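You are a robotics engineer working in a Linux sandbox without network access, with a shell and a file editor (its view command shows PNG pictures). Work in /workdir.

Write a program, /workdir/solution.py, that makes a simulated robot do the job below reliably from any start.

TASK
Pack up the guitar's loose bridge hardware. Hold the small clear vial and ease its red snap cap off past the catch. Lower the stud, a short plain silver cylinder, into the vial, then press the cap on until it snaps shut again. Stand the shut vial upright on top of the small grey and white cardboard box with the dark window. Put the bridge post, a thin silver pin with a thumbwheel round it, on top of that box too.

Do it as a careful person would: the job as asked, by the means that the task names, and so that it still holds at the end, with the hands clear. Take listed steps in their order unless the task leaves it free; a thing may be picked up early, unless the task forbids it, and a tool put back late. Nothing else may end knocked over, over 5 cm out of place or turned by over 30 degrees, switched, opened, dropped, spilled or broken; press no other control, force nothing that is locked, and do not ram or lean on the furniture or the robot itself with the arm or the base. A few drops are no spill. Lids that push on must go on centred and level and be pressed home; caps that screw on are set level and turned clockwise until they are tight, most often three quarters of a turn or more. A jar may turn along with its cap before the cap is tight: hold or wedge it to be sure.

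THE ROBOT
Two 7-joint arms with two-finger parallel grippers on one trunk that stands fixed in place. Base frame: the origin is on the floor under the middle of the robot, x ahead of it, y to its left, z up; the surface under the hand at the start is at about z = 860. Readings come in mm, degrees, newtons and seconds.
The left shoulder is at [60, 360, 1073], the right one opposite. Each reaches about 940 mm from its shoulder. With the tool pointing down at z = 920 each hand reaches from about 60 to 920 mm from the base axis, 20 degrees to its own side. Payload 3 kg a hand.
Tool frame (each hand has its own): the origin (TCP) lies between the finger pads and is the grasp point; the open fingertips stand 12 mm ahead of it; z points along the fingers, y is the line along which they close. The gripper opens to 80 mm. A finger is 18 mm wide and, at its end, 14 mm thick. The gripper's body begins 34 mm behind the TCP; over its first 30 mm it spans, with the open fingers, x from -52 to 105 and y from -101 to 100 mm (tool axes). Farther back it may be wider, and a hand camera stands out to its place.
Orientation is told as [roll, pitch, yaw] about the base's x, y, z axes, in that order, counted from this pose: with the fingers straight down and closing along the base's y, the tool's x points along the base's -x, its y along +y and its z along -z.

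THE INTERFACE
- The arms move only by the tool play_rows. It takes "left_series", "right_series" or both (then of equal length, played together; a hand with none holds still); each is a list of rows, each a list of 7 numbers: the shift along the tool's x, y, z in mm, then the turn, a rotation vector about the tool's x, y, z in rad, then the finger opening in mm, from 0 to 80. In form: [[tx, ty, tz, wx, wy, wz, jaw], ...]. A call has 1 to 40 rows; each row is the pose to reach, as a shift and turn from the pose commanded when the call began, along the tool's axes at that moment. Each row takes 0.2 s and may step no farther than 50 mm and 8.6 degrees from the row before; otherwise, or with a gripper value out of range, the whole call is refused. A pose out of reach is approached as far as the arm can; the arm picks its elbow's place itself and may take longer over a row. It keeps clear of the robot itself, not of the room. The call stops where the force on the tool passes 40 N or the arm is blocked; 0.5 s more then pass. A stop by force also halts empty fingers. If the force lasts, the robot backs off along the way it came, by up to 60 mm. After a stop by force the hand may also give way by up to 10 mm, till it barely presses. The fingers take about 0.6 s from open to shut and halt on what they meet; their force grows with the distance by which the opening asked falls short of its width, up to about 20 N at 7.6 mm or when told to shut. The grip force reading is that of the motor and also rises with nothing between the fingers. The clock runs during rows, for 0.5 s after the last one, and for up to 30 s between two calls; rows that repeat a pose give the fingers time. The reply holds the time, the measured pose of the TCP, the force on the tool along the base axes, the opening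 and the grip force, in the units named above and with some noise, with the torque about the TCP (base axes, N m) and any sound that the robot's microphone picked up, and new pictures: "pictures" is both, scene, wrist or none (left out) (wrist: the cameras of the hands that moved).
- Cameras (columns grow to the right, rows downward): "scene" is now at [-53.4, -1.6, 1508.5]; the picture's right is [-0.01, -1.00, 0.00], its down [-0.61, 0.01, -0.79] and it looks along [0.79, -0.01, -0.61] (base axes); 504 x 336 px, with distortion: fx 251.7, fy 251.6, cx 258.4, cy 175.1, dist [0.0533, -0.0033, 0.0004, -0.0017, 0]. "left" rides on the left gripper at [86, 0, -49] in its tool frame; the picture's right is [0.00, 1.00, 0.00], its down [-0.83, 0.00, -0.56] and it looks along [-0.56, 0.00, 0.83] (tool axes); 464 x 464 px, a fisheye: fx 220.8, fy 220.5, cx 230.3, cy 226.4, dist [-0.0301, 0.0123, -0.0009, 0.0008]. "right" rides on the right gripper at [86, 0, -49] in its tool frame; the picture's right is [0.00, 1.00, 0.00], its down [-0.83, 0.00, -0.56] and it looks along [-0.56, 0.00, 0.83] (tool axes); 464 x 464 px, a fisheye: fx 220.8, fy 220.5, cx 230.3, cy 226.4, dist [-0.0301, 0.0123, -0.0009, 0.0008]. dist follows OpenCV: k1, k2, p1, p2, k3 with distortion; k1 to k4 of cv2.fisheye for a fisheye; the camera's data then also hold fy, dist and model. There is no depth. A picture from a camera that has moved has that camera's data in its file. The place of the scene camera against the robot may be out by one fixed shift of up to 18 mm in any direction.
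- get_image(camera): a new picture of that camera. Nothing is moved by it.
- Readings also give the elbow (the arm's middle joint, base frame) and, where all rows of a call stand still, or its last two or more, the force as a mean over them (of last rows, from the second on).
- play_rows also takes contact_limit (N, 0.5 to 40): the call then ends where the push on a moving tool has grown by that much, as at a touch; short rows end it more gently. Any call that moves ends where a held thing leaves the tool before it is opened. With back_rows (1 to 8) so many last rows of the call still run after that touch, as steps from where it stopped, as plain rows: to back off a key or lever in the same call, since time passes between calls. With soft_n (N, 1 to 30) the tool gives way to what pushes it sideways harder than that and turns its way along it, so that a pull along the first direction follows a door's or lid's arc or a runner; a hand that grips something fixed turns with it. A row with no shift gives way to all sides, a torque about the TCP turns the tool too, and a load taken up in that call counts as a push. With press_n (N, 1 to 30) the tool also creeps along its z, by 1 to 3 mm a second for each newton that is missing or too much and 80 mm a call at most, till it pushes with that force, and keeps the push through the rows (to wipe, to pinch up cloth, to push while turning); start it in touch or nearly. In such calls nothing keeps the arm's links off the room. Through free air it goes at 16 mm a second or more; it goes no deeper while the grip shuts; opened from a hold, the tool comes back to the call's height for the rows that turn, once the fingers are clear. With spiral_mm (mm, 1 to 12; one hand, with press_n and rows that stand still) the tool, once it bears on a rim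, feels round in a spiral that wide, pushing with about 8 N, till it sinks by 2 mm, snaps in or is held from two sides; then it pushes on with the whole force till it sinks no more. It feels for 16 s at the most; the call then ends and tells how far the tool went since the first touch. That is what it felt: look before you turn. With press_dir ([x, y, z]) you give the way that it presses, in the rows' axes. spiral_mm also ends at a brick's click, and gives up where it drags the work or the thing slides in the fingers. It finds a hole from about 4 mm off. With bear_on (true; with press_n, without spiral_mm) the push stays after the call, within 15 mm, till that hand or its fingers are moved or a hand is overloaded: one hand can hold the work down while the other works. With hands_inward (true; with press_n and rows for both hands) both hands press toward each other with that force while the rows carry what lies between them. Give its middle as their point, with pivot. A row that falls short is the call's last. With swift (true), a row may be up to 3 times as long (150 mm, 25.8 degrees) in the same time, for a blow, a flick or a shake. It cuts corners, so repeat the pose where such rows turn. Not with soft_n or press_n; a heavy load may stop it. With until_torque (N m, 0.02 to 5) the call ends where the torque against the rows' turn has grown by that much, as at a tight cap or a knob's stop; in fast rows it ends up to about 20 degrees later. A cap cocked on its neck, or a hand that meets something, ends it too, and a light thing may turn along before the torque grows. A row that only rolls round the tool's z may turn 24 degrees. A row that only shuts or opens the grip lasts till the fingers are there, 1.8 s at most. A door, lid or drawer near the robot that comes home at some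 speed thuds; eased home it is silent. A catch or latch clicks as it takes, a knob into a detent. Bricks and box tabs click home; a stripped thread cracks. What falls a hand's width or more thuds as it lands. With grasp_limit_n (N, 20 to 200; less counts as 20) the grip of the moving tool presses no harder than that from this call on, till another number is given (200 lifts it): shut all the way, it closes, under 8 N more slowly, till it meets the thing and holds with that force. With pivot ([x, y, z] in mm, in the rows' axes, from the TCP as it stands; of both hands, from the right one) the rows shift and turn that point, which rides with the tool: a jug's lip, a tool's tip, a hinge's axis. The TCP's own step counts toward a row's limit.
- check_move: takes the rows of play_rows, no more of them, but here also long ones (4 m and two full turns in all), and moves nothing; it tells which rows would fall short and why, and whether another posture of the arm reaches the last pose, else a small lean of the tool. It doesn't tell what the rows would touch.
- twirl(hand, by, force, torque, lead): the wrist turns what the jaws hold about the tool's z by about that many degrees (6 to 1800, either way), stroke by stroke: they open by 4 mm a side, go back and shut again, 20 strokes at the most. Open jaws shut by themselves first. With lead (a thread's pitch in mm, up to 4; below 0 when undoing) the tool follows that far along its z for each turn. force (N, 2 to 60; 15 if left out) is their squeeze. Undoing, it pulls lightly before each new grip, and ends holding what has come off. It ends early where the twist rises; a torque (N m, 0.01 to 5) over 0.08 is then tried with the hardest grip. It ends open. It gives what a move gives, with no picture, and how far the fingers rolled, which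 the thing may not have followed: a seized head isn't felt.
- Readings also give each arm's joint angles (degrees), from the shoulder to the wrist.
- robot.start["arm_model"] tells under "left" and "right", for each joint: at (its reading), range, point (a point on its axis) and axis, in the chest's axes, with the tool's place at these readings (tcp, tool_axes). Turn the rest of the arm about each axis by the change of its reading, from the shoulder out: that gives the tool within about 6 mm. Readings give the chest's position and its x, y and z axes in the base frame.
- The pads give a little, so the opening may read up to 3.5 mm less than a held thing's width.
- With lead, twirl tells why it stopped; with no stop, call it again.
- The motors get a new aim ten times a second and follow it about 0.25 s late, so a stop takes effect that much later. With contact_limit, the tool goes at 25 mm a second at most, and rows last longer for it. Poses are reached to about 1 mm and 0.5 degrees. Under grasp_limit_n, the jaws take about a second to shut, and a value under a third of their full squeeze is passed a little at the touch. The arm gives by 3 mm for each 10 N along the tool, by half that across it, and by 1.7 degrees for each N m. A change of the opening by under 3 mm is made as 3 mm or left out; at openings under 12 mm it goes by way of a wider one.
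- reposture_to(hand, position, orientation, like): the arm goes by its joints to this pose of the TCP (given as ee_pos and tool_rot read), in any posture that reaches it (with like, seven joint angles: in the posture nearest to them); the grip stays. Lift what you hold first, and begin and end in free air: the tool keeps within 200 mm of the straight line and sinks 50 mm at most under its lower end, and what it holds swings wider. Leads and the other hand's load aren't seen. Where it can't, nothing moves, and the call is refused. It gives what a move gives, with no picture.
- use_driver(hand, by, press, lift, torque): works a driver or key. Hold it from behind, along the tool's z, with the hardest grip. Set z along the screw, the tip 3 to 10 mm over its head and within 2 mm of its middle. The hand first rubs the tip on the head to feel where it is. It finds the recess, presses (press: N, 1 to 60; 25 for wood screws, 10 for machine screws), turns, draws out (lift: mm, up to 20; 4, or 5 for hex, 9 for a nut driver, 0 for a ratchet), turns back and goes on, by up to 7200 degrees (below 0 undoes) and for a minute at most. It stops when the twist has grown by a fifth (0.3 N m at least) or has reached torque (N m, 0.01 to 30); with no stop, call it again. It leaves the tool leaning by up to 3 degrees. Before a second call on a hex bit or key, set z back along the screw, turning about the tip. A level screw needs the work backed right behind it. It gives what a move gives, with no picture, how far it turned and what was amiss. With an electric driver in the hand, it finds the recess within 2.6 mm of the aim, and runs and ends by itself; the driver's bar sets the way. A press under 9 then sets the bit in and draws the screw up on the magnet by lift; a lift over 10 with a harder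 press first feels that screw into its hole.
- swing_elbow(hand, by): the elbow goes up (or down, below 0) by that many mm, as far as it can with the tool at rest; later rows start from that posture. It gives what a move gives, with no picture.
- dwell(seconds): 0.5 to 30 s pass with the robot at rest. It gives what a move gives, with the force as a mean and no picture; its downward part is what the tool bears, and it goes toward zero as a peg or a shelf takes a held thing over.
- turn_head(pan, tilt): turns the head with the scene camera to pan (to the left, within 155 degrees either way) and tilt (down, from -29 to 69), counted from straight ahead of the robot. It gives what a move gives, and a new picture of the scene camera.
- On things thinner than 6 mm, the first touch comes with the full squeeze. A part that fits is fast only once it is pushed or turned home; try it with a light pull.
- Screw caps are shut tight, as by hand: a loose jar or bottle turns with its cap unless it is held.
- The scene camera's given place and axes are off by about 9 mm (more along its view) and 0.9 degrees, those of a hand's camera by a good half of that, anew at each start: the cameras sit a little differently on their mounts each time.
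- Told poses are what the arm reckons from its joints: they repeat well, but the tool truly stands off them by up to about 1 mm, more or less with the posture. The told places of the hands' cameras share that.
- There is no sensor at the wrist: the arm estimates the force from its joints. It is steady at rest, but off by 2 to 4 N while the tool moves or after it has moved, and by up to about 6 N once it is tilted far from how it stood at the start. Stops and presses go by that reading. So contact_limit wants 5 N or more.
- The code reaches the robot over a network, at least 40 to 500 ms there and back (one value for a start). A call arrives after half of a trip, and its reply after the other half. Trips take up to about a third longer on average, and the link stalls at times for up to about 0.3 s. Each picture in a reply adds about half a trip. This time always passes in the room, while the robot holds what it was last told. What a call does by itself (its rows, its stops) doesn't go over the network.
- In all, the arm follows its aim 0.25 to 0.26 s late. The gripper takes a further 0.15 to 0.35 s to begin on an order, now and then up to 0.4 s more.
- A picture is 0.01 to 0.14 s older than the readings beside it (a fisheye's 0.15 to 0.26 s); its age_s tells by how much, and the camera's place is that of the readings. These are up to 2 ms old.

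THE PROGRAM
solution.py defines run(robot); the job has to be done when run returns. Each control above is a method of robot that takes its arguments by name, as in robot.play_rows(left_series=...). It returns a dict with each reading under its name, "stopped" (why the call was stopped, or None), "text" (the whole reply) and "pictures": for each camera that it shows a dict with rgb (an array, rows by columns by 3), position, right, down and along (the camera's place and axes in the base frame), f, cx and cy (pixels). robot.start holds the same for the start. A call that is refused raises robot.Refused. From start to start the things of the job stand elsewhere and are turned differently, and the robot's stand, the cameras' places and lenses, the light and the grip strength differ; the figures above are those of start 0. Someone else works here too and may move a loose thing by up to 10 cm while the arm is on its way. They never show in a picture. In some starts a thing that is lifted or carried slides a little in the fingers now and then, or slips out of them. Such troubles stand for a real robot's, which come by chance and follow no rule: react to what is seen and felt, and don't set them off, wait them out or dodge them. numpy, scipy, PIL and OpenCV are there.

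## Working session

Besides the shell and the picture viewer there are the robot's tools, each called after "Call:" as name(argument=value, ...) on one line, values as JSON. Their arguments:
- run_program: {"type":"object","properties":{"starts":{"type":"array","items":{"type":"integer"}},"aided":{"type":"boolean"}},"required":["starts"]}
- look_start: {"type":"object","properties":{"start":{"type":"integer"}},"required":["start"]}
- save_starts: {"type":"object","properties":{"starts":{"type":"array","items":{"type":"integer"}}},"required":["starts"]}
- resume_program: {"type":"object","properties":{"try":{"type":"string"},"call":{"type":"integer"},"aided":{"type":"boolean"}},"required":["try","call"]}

Start 0 reads:
t: 0.0
left_ee_pos: [545.9, 222.6, 1197.5]
left_tool_rot: [0.0, 0.0, 0.0]
left_wrist_force: [0.0, 0.0, 0.0]
left_torque: [0.0, 0.0, 0.0]
left_finger_gap: 80.0
left_gripper_force: 0.1
left_joint angles: [9.1, -10.5, 6.1, 111.7, 1.1, 78.7, 14.9]
left_elbow: [82.0, 347.8, 1399.0]
right_ee_pos: [590.3, -222.0, 1195.2]
right_tool_rot: [0.0, -0.1, 0.0]
right_wrist_force: [0.0, 0.0, 0.0]
right_torque: [0.0, 0.0, 0.0]
right_finger_gap: 80.0
right_gripper_force: 0.0
right_joint angles: [9.2, -2.8, 5.2, 103.6, 0.3, 79.1, 14.4]
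right_elbow: [124.1, -342.0, 1392.9]
chest position: [-0.1, 0.0, 1073.0]
chest axes: [[1.0, -0.0002, 0.0], [0.0002, 1.0, 0.0], [0.0, 0.0, 1.0]]
head pan, tilt: [-0.8, 37.9]
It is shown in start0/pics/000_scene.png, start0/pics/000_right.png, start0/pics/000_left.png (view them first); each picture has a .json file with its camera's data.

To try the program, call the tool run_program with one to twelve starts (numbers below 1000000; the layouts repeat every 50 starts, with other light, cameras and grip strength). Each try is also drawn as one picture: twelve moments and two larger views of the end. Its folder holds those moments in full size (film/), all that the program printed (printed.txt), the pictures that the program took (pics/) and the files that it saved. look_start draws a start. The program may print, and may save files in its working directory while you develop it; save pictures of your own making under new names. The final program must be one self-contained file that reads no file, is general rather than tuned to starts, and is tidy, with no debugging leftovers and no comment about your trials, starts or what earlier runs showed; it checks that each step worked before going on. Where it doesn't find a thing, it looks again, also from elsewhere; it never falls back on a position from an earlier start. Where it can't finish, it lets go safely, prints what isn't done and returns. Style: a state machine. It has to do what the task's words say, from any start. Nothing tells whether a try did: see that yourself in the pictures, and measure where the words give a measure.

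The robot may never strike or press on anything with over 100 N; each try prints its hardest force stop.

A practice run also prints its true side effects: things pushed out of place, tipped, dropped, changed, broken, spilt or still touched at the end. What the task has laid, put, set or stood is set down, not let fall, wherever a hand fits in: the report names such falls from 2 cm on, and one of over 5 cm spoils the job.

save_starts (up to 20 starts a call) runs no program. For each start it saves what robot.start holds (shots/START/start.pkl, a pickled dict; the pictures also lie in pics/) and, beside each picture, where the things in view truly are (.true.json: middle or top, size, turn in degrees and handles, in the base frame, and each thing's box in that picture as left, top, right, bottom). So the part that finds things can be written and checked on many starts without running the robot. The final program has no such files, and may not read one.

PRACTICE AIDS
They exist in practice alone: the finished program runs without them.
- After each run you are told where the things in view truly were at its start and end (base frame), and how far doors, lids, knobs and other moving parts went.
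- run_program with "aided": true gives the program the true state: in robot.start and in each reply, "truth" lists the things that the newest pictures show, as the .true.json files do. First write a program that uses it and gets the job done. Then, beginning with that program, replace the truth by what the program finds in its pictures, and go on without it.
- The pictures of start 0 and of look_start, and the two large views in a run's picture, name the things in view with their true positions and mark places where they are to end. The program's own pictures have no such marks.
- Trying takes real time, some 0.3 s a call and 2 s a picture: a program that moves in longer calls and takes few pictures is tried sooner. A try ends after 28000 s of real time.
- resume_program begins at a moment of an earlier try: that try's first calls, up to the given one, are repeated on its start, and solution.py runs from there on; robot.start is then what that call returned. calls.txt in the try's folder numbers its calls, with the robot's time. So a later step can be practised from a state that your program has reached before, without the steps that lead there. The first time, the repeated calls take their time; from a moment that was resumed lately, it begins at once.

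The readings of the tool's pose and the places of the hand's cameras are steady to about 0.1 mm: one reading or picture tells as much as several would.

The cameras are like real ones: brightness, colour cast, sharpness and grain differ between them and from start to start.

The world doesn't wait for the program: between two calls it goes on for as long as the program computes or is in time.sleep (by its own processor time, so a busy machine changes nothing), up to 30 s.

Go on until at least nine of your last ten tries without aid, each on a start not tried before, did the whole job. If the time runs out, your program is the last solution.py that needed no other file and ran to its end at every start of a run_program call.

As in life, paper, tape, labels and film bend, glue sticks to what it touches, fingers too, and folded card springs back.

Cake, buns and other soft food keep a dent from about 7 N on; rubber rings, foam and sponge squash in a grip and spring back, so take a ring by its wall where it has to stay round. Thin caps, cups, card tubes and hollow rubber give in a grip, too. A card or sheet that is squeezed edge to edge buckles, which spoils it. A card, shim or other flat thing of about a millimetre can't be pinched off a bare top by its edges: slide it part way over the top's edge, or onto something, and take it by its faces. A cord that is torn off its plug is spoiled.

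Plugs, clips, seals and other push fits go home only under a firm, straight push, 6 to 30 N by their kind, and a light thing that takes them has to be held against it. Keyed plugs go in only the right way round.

```bash
cd /workdir; ls -laR . | head -50; cat start0/pics/*.json; nproc; free -g; python3 -c "import numpy, scipy, cv2, sys; print(sys.version, numpy.__version__, scipy.__version__, cv2.__version__)"; pip list 2>/dev/null
```

```text
.:
total 16
drwxr-xr-x  4 agent agent 4096 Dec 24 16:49 .
drwxr-xr-x 22 root  root  4096 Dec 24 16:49 ..
drwxr-xr-x  2 agent agent 4096 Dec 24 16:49 pics
drwxr-xr-x  3 agent agent 4096 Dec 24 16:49 start0

./pics:
total 8
drwxr-xr-x 2 agent agent 4096 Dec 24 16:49 .
drwxr-xr-x 4 agent agent 4096 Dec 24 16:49 ..

./start0:
total 12
drwxr-xr-x 3 agent agent 4096 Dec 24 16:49 .
drwxr-xr-x 4 agent agent 4096 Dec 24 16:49 ..
drwxr-xr-x 2 agent agent 4096 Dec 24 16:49 pics

./start0/pics:
total 936
drwxr-xr-x 2 agent agent   4096 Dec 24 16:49 .
drwxr-xr-x 3 agent agent   4096 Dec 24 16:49 ..
-rw-r--r-- 1 agent agent    272 Jan  1  1970 000_left.json
-rw-r--r-- 1 agent agent 330901 Jan  1  1970 000_left.png
-rw-r--r-- 1 agent agent    269 Jan  1  1970 000_right.json
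-rw-r--r-- 1 agent agent 359451 Jan  1  1970 000_right.png
-rw-r--r-- 1 agent agent    274 Jan  1  1970 000_scene.json
-rw-r--r-- 1 agent agent 242794 Jan  1  1970 000_scene.png
{"position": [460.5, 222.9, 1246.2], "right": [-0.0001, 1.0, -0.0012], "down": [0.8262, 0.0007, 0.5632], "along": [0.5632, -0.0009, -0.8262], "f": 220.8, "cx": 230.3, "cy": 226.4, "fy": 220.5, "dist": [-0.0301, 0.0123, -0.0009, 0.0008], "model": "fisheye", "age_s": 0.208}{"position": [503.9, -222.7, 1244.3], "right": [0.0, 1.0, -0.0005], "down": [0.8252, 0.0003, 0.5648], "along": [0.5648, -0.0005, -0.8252], "f": 220.8, "cx": 230.3, "cy": 226.4, "fy": 220.5, "dist": [-0.0301, 0.0123, -0.0009, 0.0008], "model": "fisheye", "age_s": 0.217}{"position": [-53.4, -1.6, 1508.5], "right": [-0.015, -0.9999, 0.0], "down": [-0.6148, 0.0092, -0.7886], "along": [0.7885, -0.0119, -0.6149], "f": 251.7, "cx": 258.4, "cy": 175.1, "fy": 251.6, "dist": [0.0533, -0.0033, 0.0004, -0.0017, 0], "model": "radial", "age_s": 0.098}2
               total        used        free      shared  buff/cache   available
Mem:               3           0           3           0           0           3
Swap:              0           0           0
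3.13.15 (main, Aug  5 2026, 12:25:43) [GCC 15.3.0] 2.3.5 1.16.1 4.12.0
```

View /workdir/start0/pics/000_scene.png

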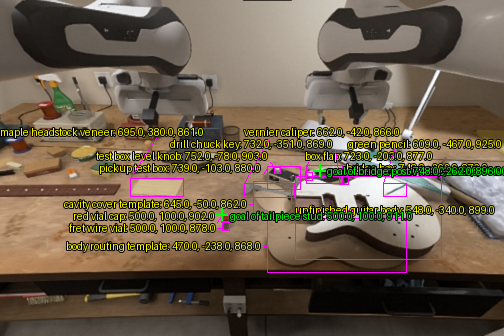

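View /workdir/start0/pics/000_right.png

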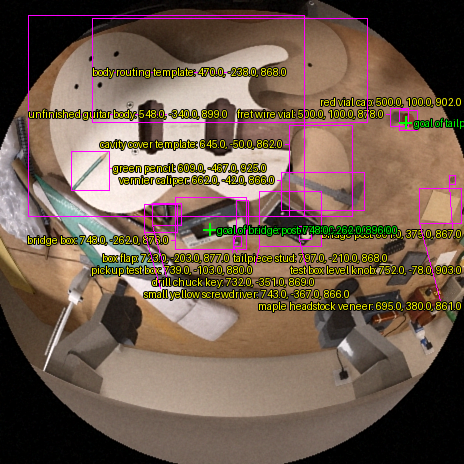

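View /workdir/start0/pics/000_left.png

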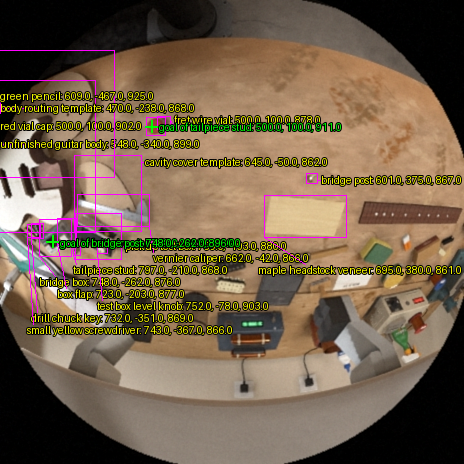

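Call:
save_starts(starts=[0,1,2,3,4,5,6,7,8,9,10,11,12,13,14,15,16,17,18,19])

```text
shots/0: start.pkl, pics/000_scene.true.json, pics/000_right.true.json, pics/000_left.true.json
shots/1: start.pkl, pics/000_scene.true.json, pics/000_right.true.json, pics/000_left.true.json
shots/2: start.pkl, pics/000_scene.true.json, pics/000_right.true.json, pics/000_left.true.json
shots/3: start.pkl, pics/000_scene.true.json, pics/000_right.true.json, pics/000_left.true.json
shots/4: start.pkl, pics/000_scene.true.json, pics/000_right.true.json, pics/000_left.true.json
shots/5: start.pkl, pics/000_scene.true.json, pics/000_right.true.json, pics/000_left.true.json
shots/6: start.pkl, pics/000_scene.true.json, pics/000_right.true.json, pics/000_left.true.json
shots/7: start.pkl, pics/000_scene.true.json, pics/000_right.true.json, pics/000_left.true.json
shots/8: start.pkl, pics/000_scene.true.json, pics/000_right.true.json, pics/000_left.true.json
shots/9: start.pkl, pics/000_scene.true.json, pics/000_right.true.json, pics/000_left.true.json
shots/10: start.pkl, pics/000_scene.true.json, pics/000_right.true.json, pics/000_left.true.json
shots/11: start.pkl, pics/000_scene.true.json, pics/000_right.true.json, pics/000_left.true.json
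shots/12: start.pkl, pics/000_scene.true.json, pics/000_right.true.json, pics/000_left.true.json
shots/13: start.pkl, pics/000_scene.true.json, pics/000_right.true.json, pics/000_left.true.json
shots/14: start.pkl, pics/000_scene.true.json, pics/000_right.true.json, pics/000_left.true.json
shots/15: start.pkl, pics/000_scene.true.json, pics/000_right.true.json, pics/000_left.true.json
shots/16: start.pkl, pics/000_scene.true.json, pics/000_right.true.json, pics/000_left.true.json
shots/17: start.pkl, pics/000_scene.true.json, pics/000_right.true.json, pics/000_left.true.json
shots/18: start.pkl, pics/000_scene.true.json, pics/000_right.true.json, pics/000_left.true.json
shots/19: start.pkl, pics/000_scene.true.json, pics/000_right.true.json, pics/000_left.true.json
```

```bash
cd /workdir; ls shots/0 shots/0/pics; python3 -c "
import json,pickle
for c in ['scene','left','right']:
    d=json.load(open(f'shots/0/pics/000_{c}.true.json'))
    print(c, type(d))
    for t in (d if isinstance(d,list) else d.items()): print('  ',t)
s=pickle.load(open('shots/0/start.pkl','rb'))
for k,v in s.items():
    if k=='pictures':
        for c,p in v.items(): print(c,{a:(b if a!='rgb' else b.shape) for a,b in p.items()})
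    else: print(k,repr(v))
"
```

```text
shots/0:
pics
start.pkl

shots/0/pics:
000_left.json
000_left.png
000_left.true.json
000_right.json
000_right.png
000_right.true.json
000_scene.json
000_scene.png
000_scene.true.json
scene <class 'dict'>
   ('time_s', 0.0)
   ('things', [{'name': 'fret wire vial', 'centre': [500.0, 100.0, 878.0], 'size': [25.0, 23.0, 36.0], 'yaw': -90.0, 'tilt': 0, 'foot_top_z': [860.0, 895.0], 'box': [222, 221, 229, 230]}, {'name': 'tailpiece stud', 'centre': [797.0, -210.0, 868.0], 'size': [14.0, 14.0, 16.0], 'yaw': -90.0, 'tilt': 0, 'foot_top_z': [860.0, 876.0]}, {'name': 'bridge box', 'centre': [748.0, -262.0, 876.0], 'size': [126.0, 60.0, 33.0], 'yaw': -68.0, 'tilt': 0, 'foot_top_z': [860.0, 893.0], 'box': [306, 165, 342, 183]}, {'name': 'bridge post', 'centre': [601.0, 375.0, 867.0], 'size': [21.0, 15.0, 15.0], 'yaw': 117.0, 'tilt': 5, 'foot_top_z': [858.0, 876.0]}, {'name': 'red vial cap', 'centre': [500.0, 100.0, 902.0], 'size': [25.0, 23.0, 12.0], 'yaw': -90.0, 'tilt': 0, 'foot_top_z': [896.0, 908.0], 'box': [221, 214, 230, 222]}, {'name': 'unfinished guitar body', 'centre': [548.0, -340.0, 899.0], 'size': [424.0, 318.0, 48.0], 'yaw': -95.0, 'tilt': 0, 'foot_top_z': [875.0, 923.0], 'box': [295, 176, 441, 259]}, {'name': 'box flap', 'centre': [723.0, -203.0, 877.0], 'moves': 'turns', 'axis': [0.92, 0.38, 0.0], 'pivot': [724.0, -204.0, 893.0], 'now': -0.0, 'shut_open': [0.0, 150.0], 'box': [305, 172, 312, 180]}, {'name': 'body routing template', 'centre': [470.0, -238.0, 868.0], 'size': [412.0, 245.0, 15.0], 'yaw': -90.0, 'tilt': 0, 'foot_top_z': [860.0, 875.0], 'box': [267, 218, 406, 272]}, {'name': 'test box level knob', 'centre': [752.0, -78.0, 903.0], 'handles': [[752.0, -78.0, 904.0]], 'moves': 'turns', 'axis': [0.0, 0.0, -1.0], 'pivot':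 [752.0, -78.0, 896.0], 'now': 0.0, 'shut_open': [0.0, 270.0], 'box': [274, 167, 280, 173]}, {'name': 'green pencil', 'centre': [609.0, -467.0, 925.0], 'size': [118.0, 8.0, 7.0], 'yaw': 121.0, 'tilt': 0, 'foot_top_z': [922.0, 929.0], 'box': [383, 183, 406, 196]}, {'name': 'pickup test box', 'centre': [739.0, -103.0, 880.0], 'size': [114.0, 58.0, 41.0], 'yaw': -122.0, 'tilt': 0, 'foot_top_z': [860.0, 901.0], 'box': [267, 166, 300, 189]}, {'name': 'drill chuck key', 'centre': [732.0, -351.0, 869.0], 'size': [47.0, 59.0, 19.0], 'yaw': -180.0, 'tilt': 0, 'foot_top_z': [860.0, 879.0], 'box': [339, 176, 348, 184]}, {'name': 'cavity cover template', 'centre': [645.0, -50.0, 862.0], 'size': [136.0, 176.0, 4.0], 'yaw': -90.0, 'tilt': 0, 'foot_top_z': [860.0, 864.0], 'box': [253, 181, 291, 215]}, {'name': 'vernier caliper', 'centre': [662.0, -42.0, 866.0], 'size': [185.0, 69.0, 4.0], 'yaw': -106.0, 'tilt': 0, 'foot_top_z': [864.0, 868.0], 'box': [244, 183, 294, 197]}, {'name': 'small yellow screwdriver', 'centre': [743.0, -367.0, 866.0], 'size': [92.0, 14.0, 12.0], 'yaw': 43.0, 'tilt': 0, 'foot_top_z': [860.0, 872.0]}, {'name': 'maple headstock veneer', 'centre': [695.0, 380.0, 861.0], 'size': [170.0, 90.0, 3.0], 'yaw': -93.0, 'tilt': 0, 'foot_top_z': [860.0, 863.0], 'box': [130, 178, 183, 196]}])
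left <class 'dict'>
   ('time_s', 0.0)
   ('things', [{'name': 'fret wire vial', 'centre': [500.0, 100.0, 878.0], 'size': [25.0, 23.0, 36.0], 'yaw': -90.0, 'tilt': 0, 'foot_top_z': [860.0, 895.0], 'box': [157, 116, 170, 129]}, {'name': 'tailpiece stud', 'centre': [797.0, -210.0, 868.0], 'size': [14.0, 14.0, 16.0], 'yaw': -90.0, 'tilt': 0, 'foot_top_z': [860.0, 876.0], 'box': [73, 247, 80, 255]}, {'name': 'bridge box', 'centre': [748.0, -262.0, 876.0], 'size': [126.0, 60.0, 33.0], 'yaw': -68.0, 'tilt': 0, 'foot_top_z': [860.0, 893.0], 'box': [39, 219, 71, 256]}, {'name': 'bridge post', 'centre': [601.0, 375.0, 867.0], 'size': [21.0, 15.0, 15.0], 'yaw': 117.0, 'tilt': 5, 'foot_top_z': [858.0, 876.0], 'box': [306, 173, 317, 183]}, {'name': 'red vial cap', 'centre': [500.0, 100.0, 902.0], 'size': [25.0, 23.0, 12.0], 'yaw': -90.0, 'tilt': 0, 'foot_top_z': [896.0, 908.0], 'box': [146, 117, 165, 135]}, {'name': 'unfinished guitar body', 'centre': [548.0, -340.0, 899.0], 'size': [424.0, 318.0, 48.0], 'yaw': -95.0, 'tilt': 0, 'foot_top_z': [875.0, 923.0], 'box': [-16, 80, 95, 232]}, {'name': 'box flap', 'centre': [723.0, -203.0, 877.0], 'moves': 'turns', 'axis': [0.92, 0.38, 0.0], 'pivot': [724.0, -204.0, 893.0], 'now': -0.0, 'shut_open': [0.0, 150.0], 'box': [57, 218, 76, 244]}, {'name': 'body routing template', 'centre': [470.0, -238.0, 868.0], 'size': [412.0, 245.0, 15.0], 'yaw': -90.0, 'tilt': 0, 'foot_top_z': [860.0, 875.0], 'box': [-12, 50, 114, 177]}, {'name': 'test box level knob', 'centre': [752.0, -78.0, 903.0], 'handles': [[752.0, -78.0, 904.0]], 'moves': 'turns', 'axis': [0.0, 0.0, -1.0], 'pivot': [752.0, -78.0, 896.0], 'now': 0.0, 'shut_open': [0.0, 270.0], 'box': [97, 242, 107, 253]}, {'name': 'green pencil', 'centre': [609.0, -467.0, 925.0], 'size': [118.0, 8.0, 7.0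], 'yaw': 121.0, 'tilt': 0, 'foot_top_z': [922.0, 929.0], 'box': [-11, 197, -4, 217]}, {'name': 'pickup test box', 'centre': [739.0, -103.0, 880.0], 'size': [114.0, 58.0, 41.0], 'yaw': -122.0, 'tilt': 0, 'foot_top_z': [860.0, 901.0], 'box': [75, 213, 121, 259]}, {'name': 'drill chuck key', 'centre': [732.0, -351.0, 869.0], 'size': [47.0, 59.0, 19.0], 'yaw': -180.0, 'tilt': 0, 'foot_top_z': [860.0, 879.0], 'box': [31, 223, 43, 238]}, {'name': 'cavity cover template', 'centre': [645.0, -50.0, 862.0], 'size': [136.0, 176.0, 4.0], 'yaw': -90.0, 'tilt': 0, 'foot_top_z': [860.0, 864.0], 'box': [74, 155, 141, 231]}, {'name': 'vernier caliper', 'centre': [662.0, -42.0, 866.0], 'size': [185.0, 69.0, 4.0], 'yaw': -106.0, 'tilt': 0, 'foot_top_z': [864.0, 868.0], 'box': [77, 194, 149, 226]}, {'name': 'small yellow screwdriver', 'centre': [743.0, -367.0, 866.0], 'size': [92.0, 14.0, 12.0], 'yaw': 43.0, 'tilt': 0, 'foot_top_z': [860.0, 872.0], 'box': [27, 224, 40, 237]}, {'name': 'maple headstock veneer', 'centre': [695.0, 380.0, 861.0], 'size': [170.0, 90.0, 3.0], 'yaw': -93.0, 'tilt': 0, 'foot_top_z': [860.0, 863.0], 'box': [264, 195, 346, 237]}])
right <class 'dict'>
   ('time_s', 0.0)
   ('things', [{'name': 'fret wire vial', 'centre': [500.0, 100.0, 878.0], 'size': [25.0, 23.0, 36.0], 'yaw': -90.0, 'tilt': 0, 'foot_top_z': [860.0, 895.0], 'box': [390, 108, 408, 126]}, {'name': 'tailpiece stud', 'centre': [797.0, -210.0, 868.0], 'size': [14.0, 14.0, 16.0], 'yaw': -90.0, 'tilt': 0, 'foot_top_z': [860.0, 876.0], 'box': [233, 236, 241, 246]}, {'name': 'bridge box', 'centre': [748.0, -262.0, 876.0], 'size': [126.0, 60.0, 33.0], 'yaw': -68.0, 'tilt': 0, 'foot_top_z': [860.0, 893.0], 'box': [175, 197, 246, 249]}, {'name': 'bridge post', 'centre': [601.0, 375.0, 867.0], 'size': [21.0, 15.0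, 15.0], 'yaw': 117.0, 'tilt': 5, 'foot_top_z': [858.0, 876.0], 'box': [449, 175, 455, 184]}, {'name': 'red vial cap', 'centre': [500.0, 100.0, 902.0], 'size': [25.0, 23.0, 12.0], 'yaw': -90.0, 'tilt': 0, 'foot_top_z': [896.0, 908.0], 'box': [399, 110, 417, 130]}, {'name': 'unfinished guitar body', 'centre': [548.0, -340.0, 899.0], 'size': [424.0, 318.0, 48.0], 'yaw': -95.0, 'tilt': 0, 'foot_top_z': [875.0, 923.0], 'box': [28, 15, 304, 216]}, {'name': 'box flap', 'centre': [723.0, -203.0, 877.0], 'moves': 'turns', 'axis': [0.92, 0.38, 0.0], 'pivot': [724.0, -204.0, 893.0], 'now': -0.0, 'shut_open': [0.0, 150.0], 'box': [236, 200, 248, 230]}, {'name': 'body routing template', 'centre': [470.0, -238.0, 868.0], 'size': [412.0, 245.0, 15.0], 'yaw': -90.0, 'tilt': 0, 'foot_top_z': [860.0, 875.0], 'box': [92, 18, 367, 122]}, {'name': 'test box level knob', 'centre': [752.0, -78.0, 903.0], 'handles': [[752.0, -78.0, 904.0]], 'moves': 'turns', 'axis': [0.0, 0.0, -1.0], 'pivot': [752.0, -78.0, 896.0], 'now': 0.0, 'shut_open': [0.0, 270.0], 'box': [299, 226, 311, 239]}, {'name': 'green pencil', 'centre': [609.0, -467.0, 925.0], 'size': [118.0, 8.0, 7.0], 'yaw': 121.0, 'tilt': 0, 'foot_top_z': [922.0, 929.0], 'box': [71, 151, 109, 190]}, {'name': 'pickup test box', 'centre': [739.0, -103.0, 880.0], 'size': [114.0, 58.0, 41.0], 'yaw': -122.0, 'tilt': 0, 'foot_top_z': [860.0, 901.0], 'box': [259, 191, 321, 246]}, {'name': 'drill chuck key', 'centre': [732.0, -351.0, 869.0], 'size': [47.0, 59.0, 19.0], 'yaw': -180.0, 'tilt': 0, 'foot_top_z': [860.0, 879.0], 'box': [152, 203, 181, 225]}, {'name': 'cavity cover template', 'centre': [645.0, -50.0, 862.0], 'size': [136.0, 176.0, 4.0], 'yaw': -90.0, 'tilt': 0, 'foot_top_z': [860.0, 864.0], 'box': [289, 125, 352, 216]}, {'name': 'vernier caliper',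 'centre': [662.0, -42.0, 866.0], 'size': [185.0, 69.0, 4.0], 'yaw': -106.0, 'tilt': 0, 'foot_top_z': [864.0, 868.0], 'box': [281, 172, 364, 210]}, {'name': 'small yellow screwdriver', 'centre': [743.0, -367.0, 866.0], 'size': [92.0, 14.0, 12.0], 'yaw': 43.0, 'tilt': 0, 'foot_top_z': [860.0, 872.0], 'box': [144, 204, 177, 232]}, {'name': 'maple headstock veneer', 'centre': [695.0, 380.0, 861.0], 'size': [170.0, 90.0, 3.0], 'yaw': -93.0, 'tilt': 0, 'foot_top_z': [860.0, 863.0], 'box': [419, 188, 461, 223]}])
stopped None
text 't: 0.0\nleft_ee_pos: [545.9, 222.6, 1197.5]\nleft_tool_rot: [0.0, 0.0, 0.0]\nleft_wrist_force: [0.0, 0.0, 0.0]\nleft_torque: [0.0, 0.0, 0.0]\nleft_finger_gap: 80.0\nleft_gripper_force: 0.1\nleft_joint angles: [9.1, -10.5, 6.1, 111.7, 1.1, 78.7, 14.9]\nleft_elbow: [82.0, 347.8, 1399.0]\nright_ee_pos: [590.3, -222.0, 1195.2]\nright_tool_rot: [0.0, -0.1, 0.0]\nright_wrist_force: [0.0, 0.0, 0.0]\nright_torque: [0.0, 0.0, 0.0]\nright_finger_gap: 80.0\nright_gripper_force: 0.0\nright_joint angles: [9.2, -2.8, 5.2, 103.6, 0.3, 79.1, 14.4]\nright_elbow: [124.1, -342.0, 1392.9]\nchest position: [-0.1, 0.0, 1073.0]\nchest axes: [[1.0, -0.0002, 0.0], [0.0002, 1.0, 0.0], [0.0, 0.0, 1.0]]\nhead pan, tilt: [-0.8, 37.9]'
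t 0.0
left_ee_pos [545.9, 222.6, 1197.5]
left_tool_rot [0.0, 0.0, 0.0]
left_wrist_force [0.0, 0.0, 0.0]
left_torque [0.0, 0.0, 0.0]
left_finger_gap 80.0
left_gripper_force 0.1
left_joint angles [9.1, -10.5, 6.1, 111.7, 1.1, 78.7, 14.9]
left_elbow [82.0, 347.8, 1399.0]
right_ee_pos [590.3, -222.0, 1195.2]
right_tool_rot [0.0, -0.1, 0.0]
right_wrist_force [0.0, 0.0, 0.0]
right_torque [0.0, 0.0, 0.0]
right_finger_gap 80.0
right_gripper_force 0.0
right_joint angles [9.2, -2.8, 5.2, 103.6, 0.3, 79.1, 14.4]
right_elbow [124.1, -342.0, 1392.9]
chest position [-0.1, 0.0, 1073.0]
chest axes [[1.0, -0.0002, 0.0], [0.0002, 1.0, 0.0], [0.0, 0.0, 1.0]]
head pan, tilt [-0.8, 37.9]
scene {'position': array([ -53.4,   -1.6, 1508.5]), 'right': array([-0.015 , -0.9999,  0.    ]), 'down': array([-0.6148,  0.0092, -0.7886]), 'along': array([ 0.7885, -0.0119, -0.6149]), 'f': 251.7, 'cx': 258.4, 'cy': 175.1, 'fy': 251.6, 'dist': array([ 0.0533, -0.0033,  0.0004, -0.0017,  0.    ]), 'model': 'radial', 'age_s': 0.098, 'rgb': (336, 504, 3)}
right {'position': array([ 503.9, -222.7, 1244.3]), 'right': array([ 0.e+00,  1.e+00, -5.e-04]), 'down': array([8.252e-01, 3.000e-04, 5.648e-01]), 'along': array([ 5.648e-01, -5.000e-04, -8.252e-01]), 'f': 220.8, 'cx': 230.3, 'cy': 226.4, 'fy': 220.5, 'dist': array([-0.0301,  0.0123, -0.0009,  0.0008]), 'model': 'fisheye', 'age_s': 0.217, 'rgb': (464, 464, 3)}
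left {'position': array([ 460.5,  222.9, 1246.2]), 'right': array([-1.0e-04,  1.0e+00, -1.2e-03]), 'down': array([8.262e-01, 7.000e-04, 5.632e-01]), 'along': array([ 0.5632, -0.0009, -0.8262]), 'f': 220.8, 'cx': 230.3, 'cy': 226.4, 'fy': 220.5, 'dist': array([-0.0301,  0.0123, -0.0009,  0.0008]), 'model': 'fisheye', 'age_s': 0.208, 'rgb': (464, 464, 3)}
arm_model {'left': {'at': [9.1, -10.47, 6.08, 111.69, 1.12, 78.71, 14.87], 'range': [[-164.0, 164.0], [-99.0, 99.0], [-164.0, 164.0], [6.0, 174.0], [-164.0, 164.0], [-33.0, 179.0], [-209.0, 119.0]], 'point': [[60.0, 360.0, 0.0], [60.0, 360.0, 0.0], [3.3, 369.1, 310.7], [81.6, 347.7, 325.6], [460.7, 245.4, 331.4], [460.7, 245.4, 331.4], [545.8, 222.8, 224.5]], 'axis': [[0.0, 0.0, -1.0], [0.1582, 0.9874, 0.0], [0.1794, -0.0288, -0.9834], [0.2601, 0.9654, 0.0192], [-0.9479, 0.2515, 0.1956], [0.2565, 0.9665, 0.0001], [-0.0001, 0.0, 1.0]], 'slides': [False, False, False, False, False, False, False], 'tcp': [545.8, 222.8, 124.5], 'tool_axes': [[-1.0, -0.0001, -0.0001], [-0.0001, 1.0, 0.0], [0.0001, 0.0, -1.0]]}, 'right': {'at': [9.24, -2.82, 5.23, 103.57, 0.26, 79.13, 14.42], 'range': [[-164.0, 164.0], [-99.0, 99.0], [-164.0, 164.0], [6.0, 174.0], [-164.0, 164.0], [-33.0, 179.0], [-209.0, 119.0]], 'point': [[60.0, -360.0, 0.0], [60.0, -360.0, 0.0], [44.7, -362.5, 315.6], [124.5, -341.9, 319.7], [504.6, -243.8, 329.0], [504.6, -243.8, 329.0], [590.1, -221.8, 222.2]], 'axis': [[0.0, 0.0, 1.0], [-0.1606, 0.987, 0.0], [-0.0485, -0.0079, 0.9988], [-0.2498, 0.9683, -0.0045], [0.9515, 0.2446, -0.1867], [-0.249, 0.9685, 0.0], [0.0019, 0.0005, -1.0]], 'slides': [False, False, False, False, False, False, False], 'tcp': [590.3, -221.7, 122.2], 'tool_axes': [[-1.0, 0.0, -0.0019], [0.0, 1.0, 0.0005], [0.0019, 0.0005, -1.0]]}}
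```

Call:
save_starts(starts=[20,21,22,23,24,25,26,27,28,29])

```text
shots/20: start.pkl, pics/000_scene.true.json, pics/000_right.true.json, pics/000_left.true.json
shots/21: start.pkl, pics/000_scene.true.json, pics/000_right.true.json, pics/000_left.true.json
shots/22: start.pkl, pics/000_scene.true.json, pics/000_right.true.json, pics/000_left.true.json
shots/23: start.pkl, pics/000_scene.true.json, pics/000_right.true.json, pics/000_left.true.json
shots/24: start.pkl, pics/000_scene.true.json, pics/000_right.true.json, pics/000_left.true.json
shots/25: start.pkl, pics/000_scene.true.json, pics/000_right.true.json, pics/000_left.true.json
shots/26: start.pkl, pics/000_scene.true.json, pics/000_right.true.json, pics/000_left.true.json
shots/27: start.pkl, pics/000_scene.true.json, pics/000_right.true.json, pics/000_left.true.json
shots/28: start.pkl, pics/000_scene.true.json, pics/000_right.true.json, pics/000_left.true.json
shots/29: start.pkl, pics/000_scene.true.json, pics/000_right.true.json, pics/000_left.true.json
```

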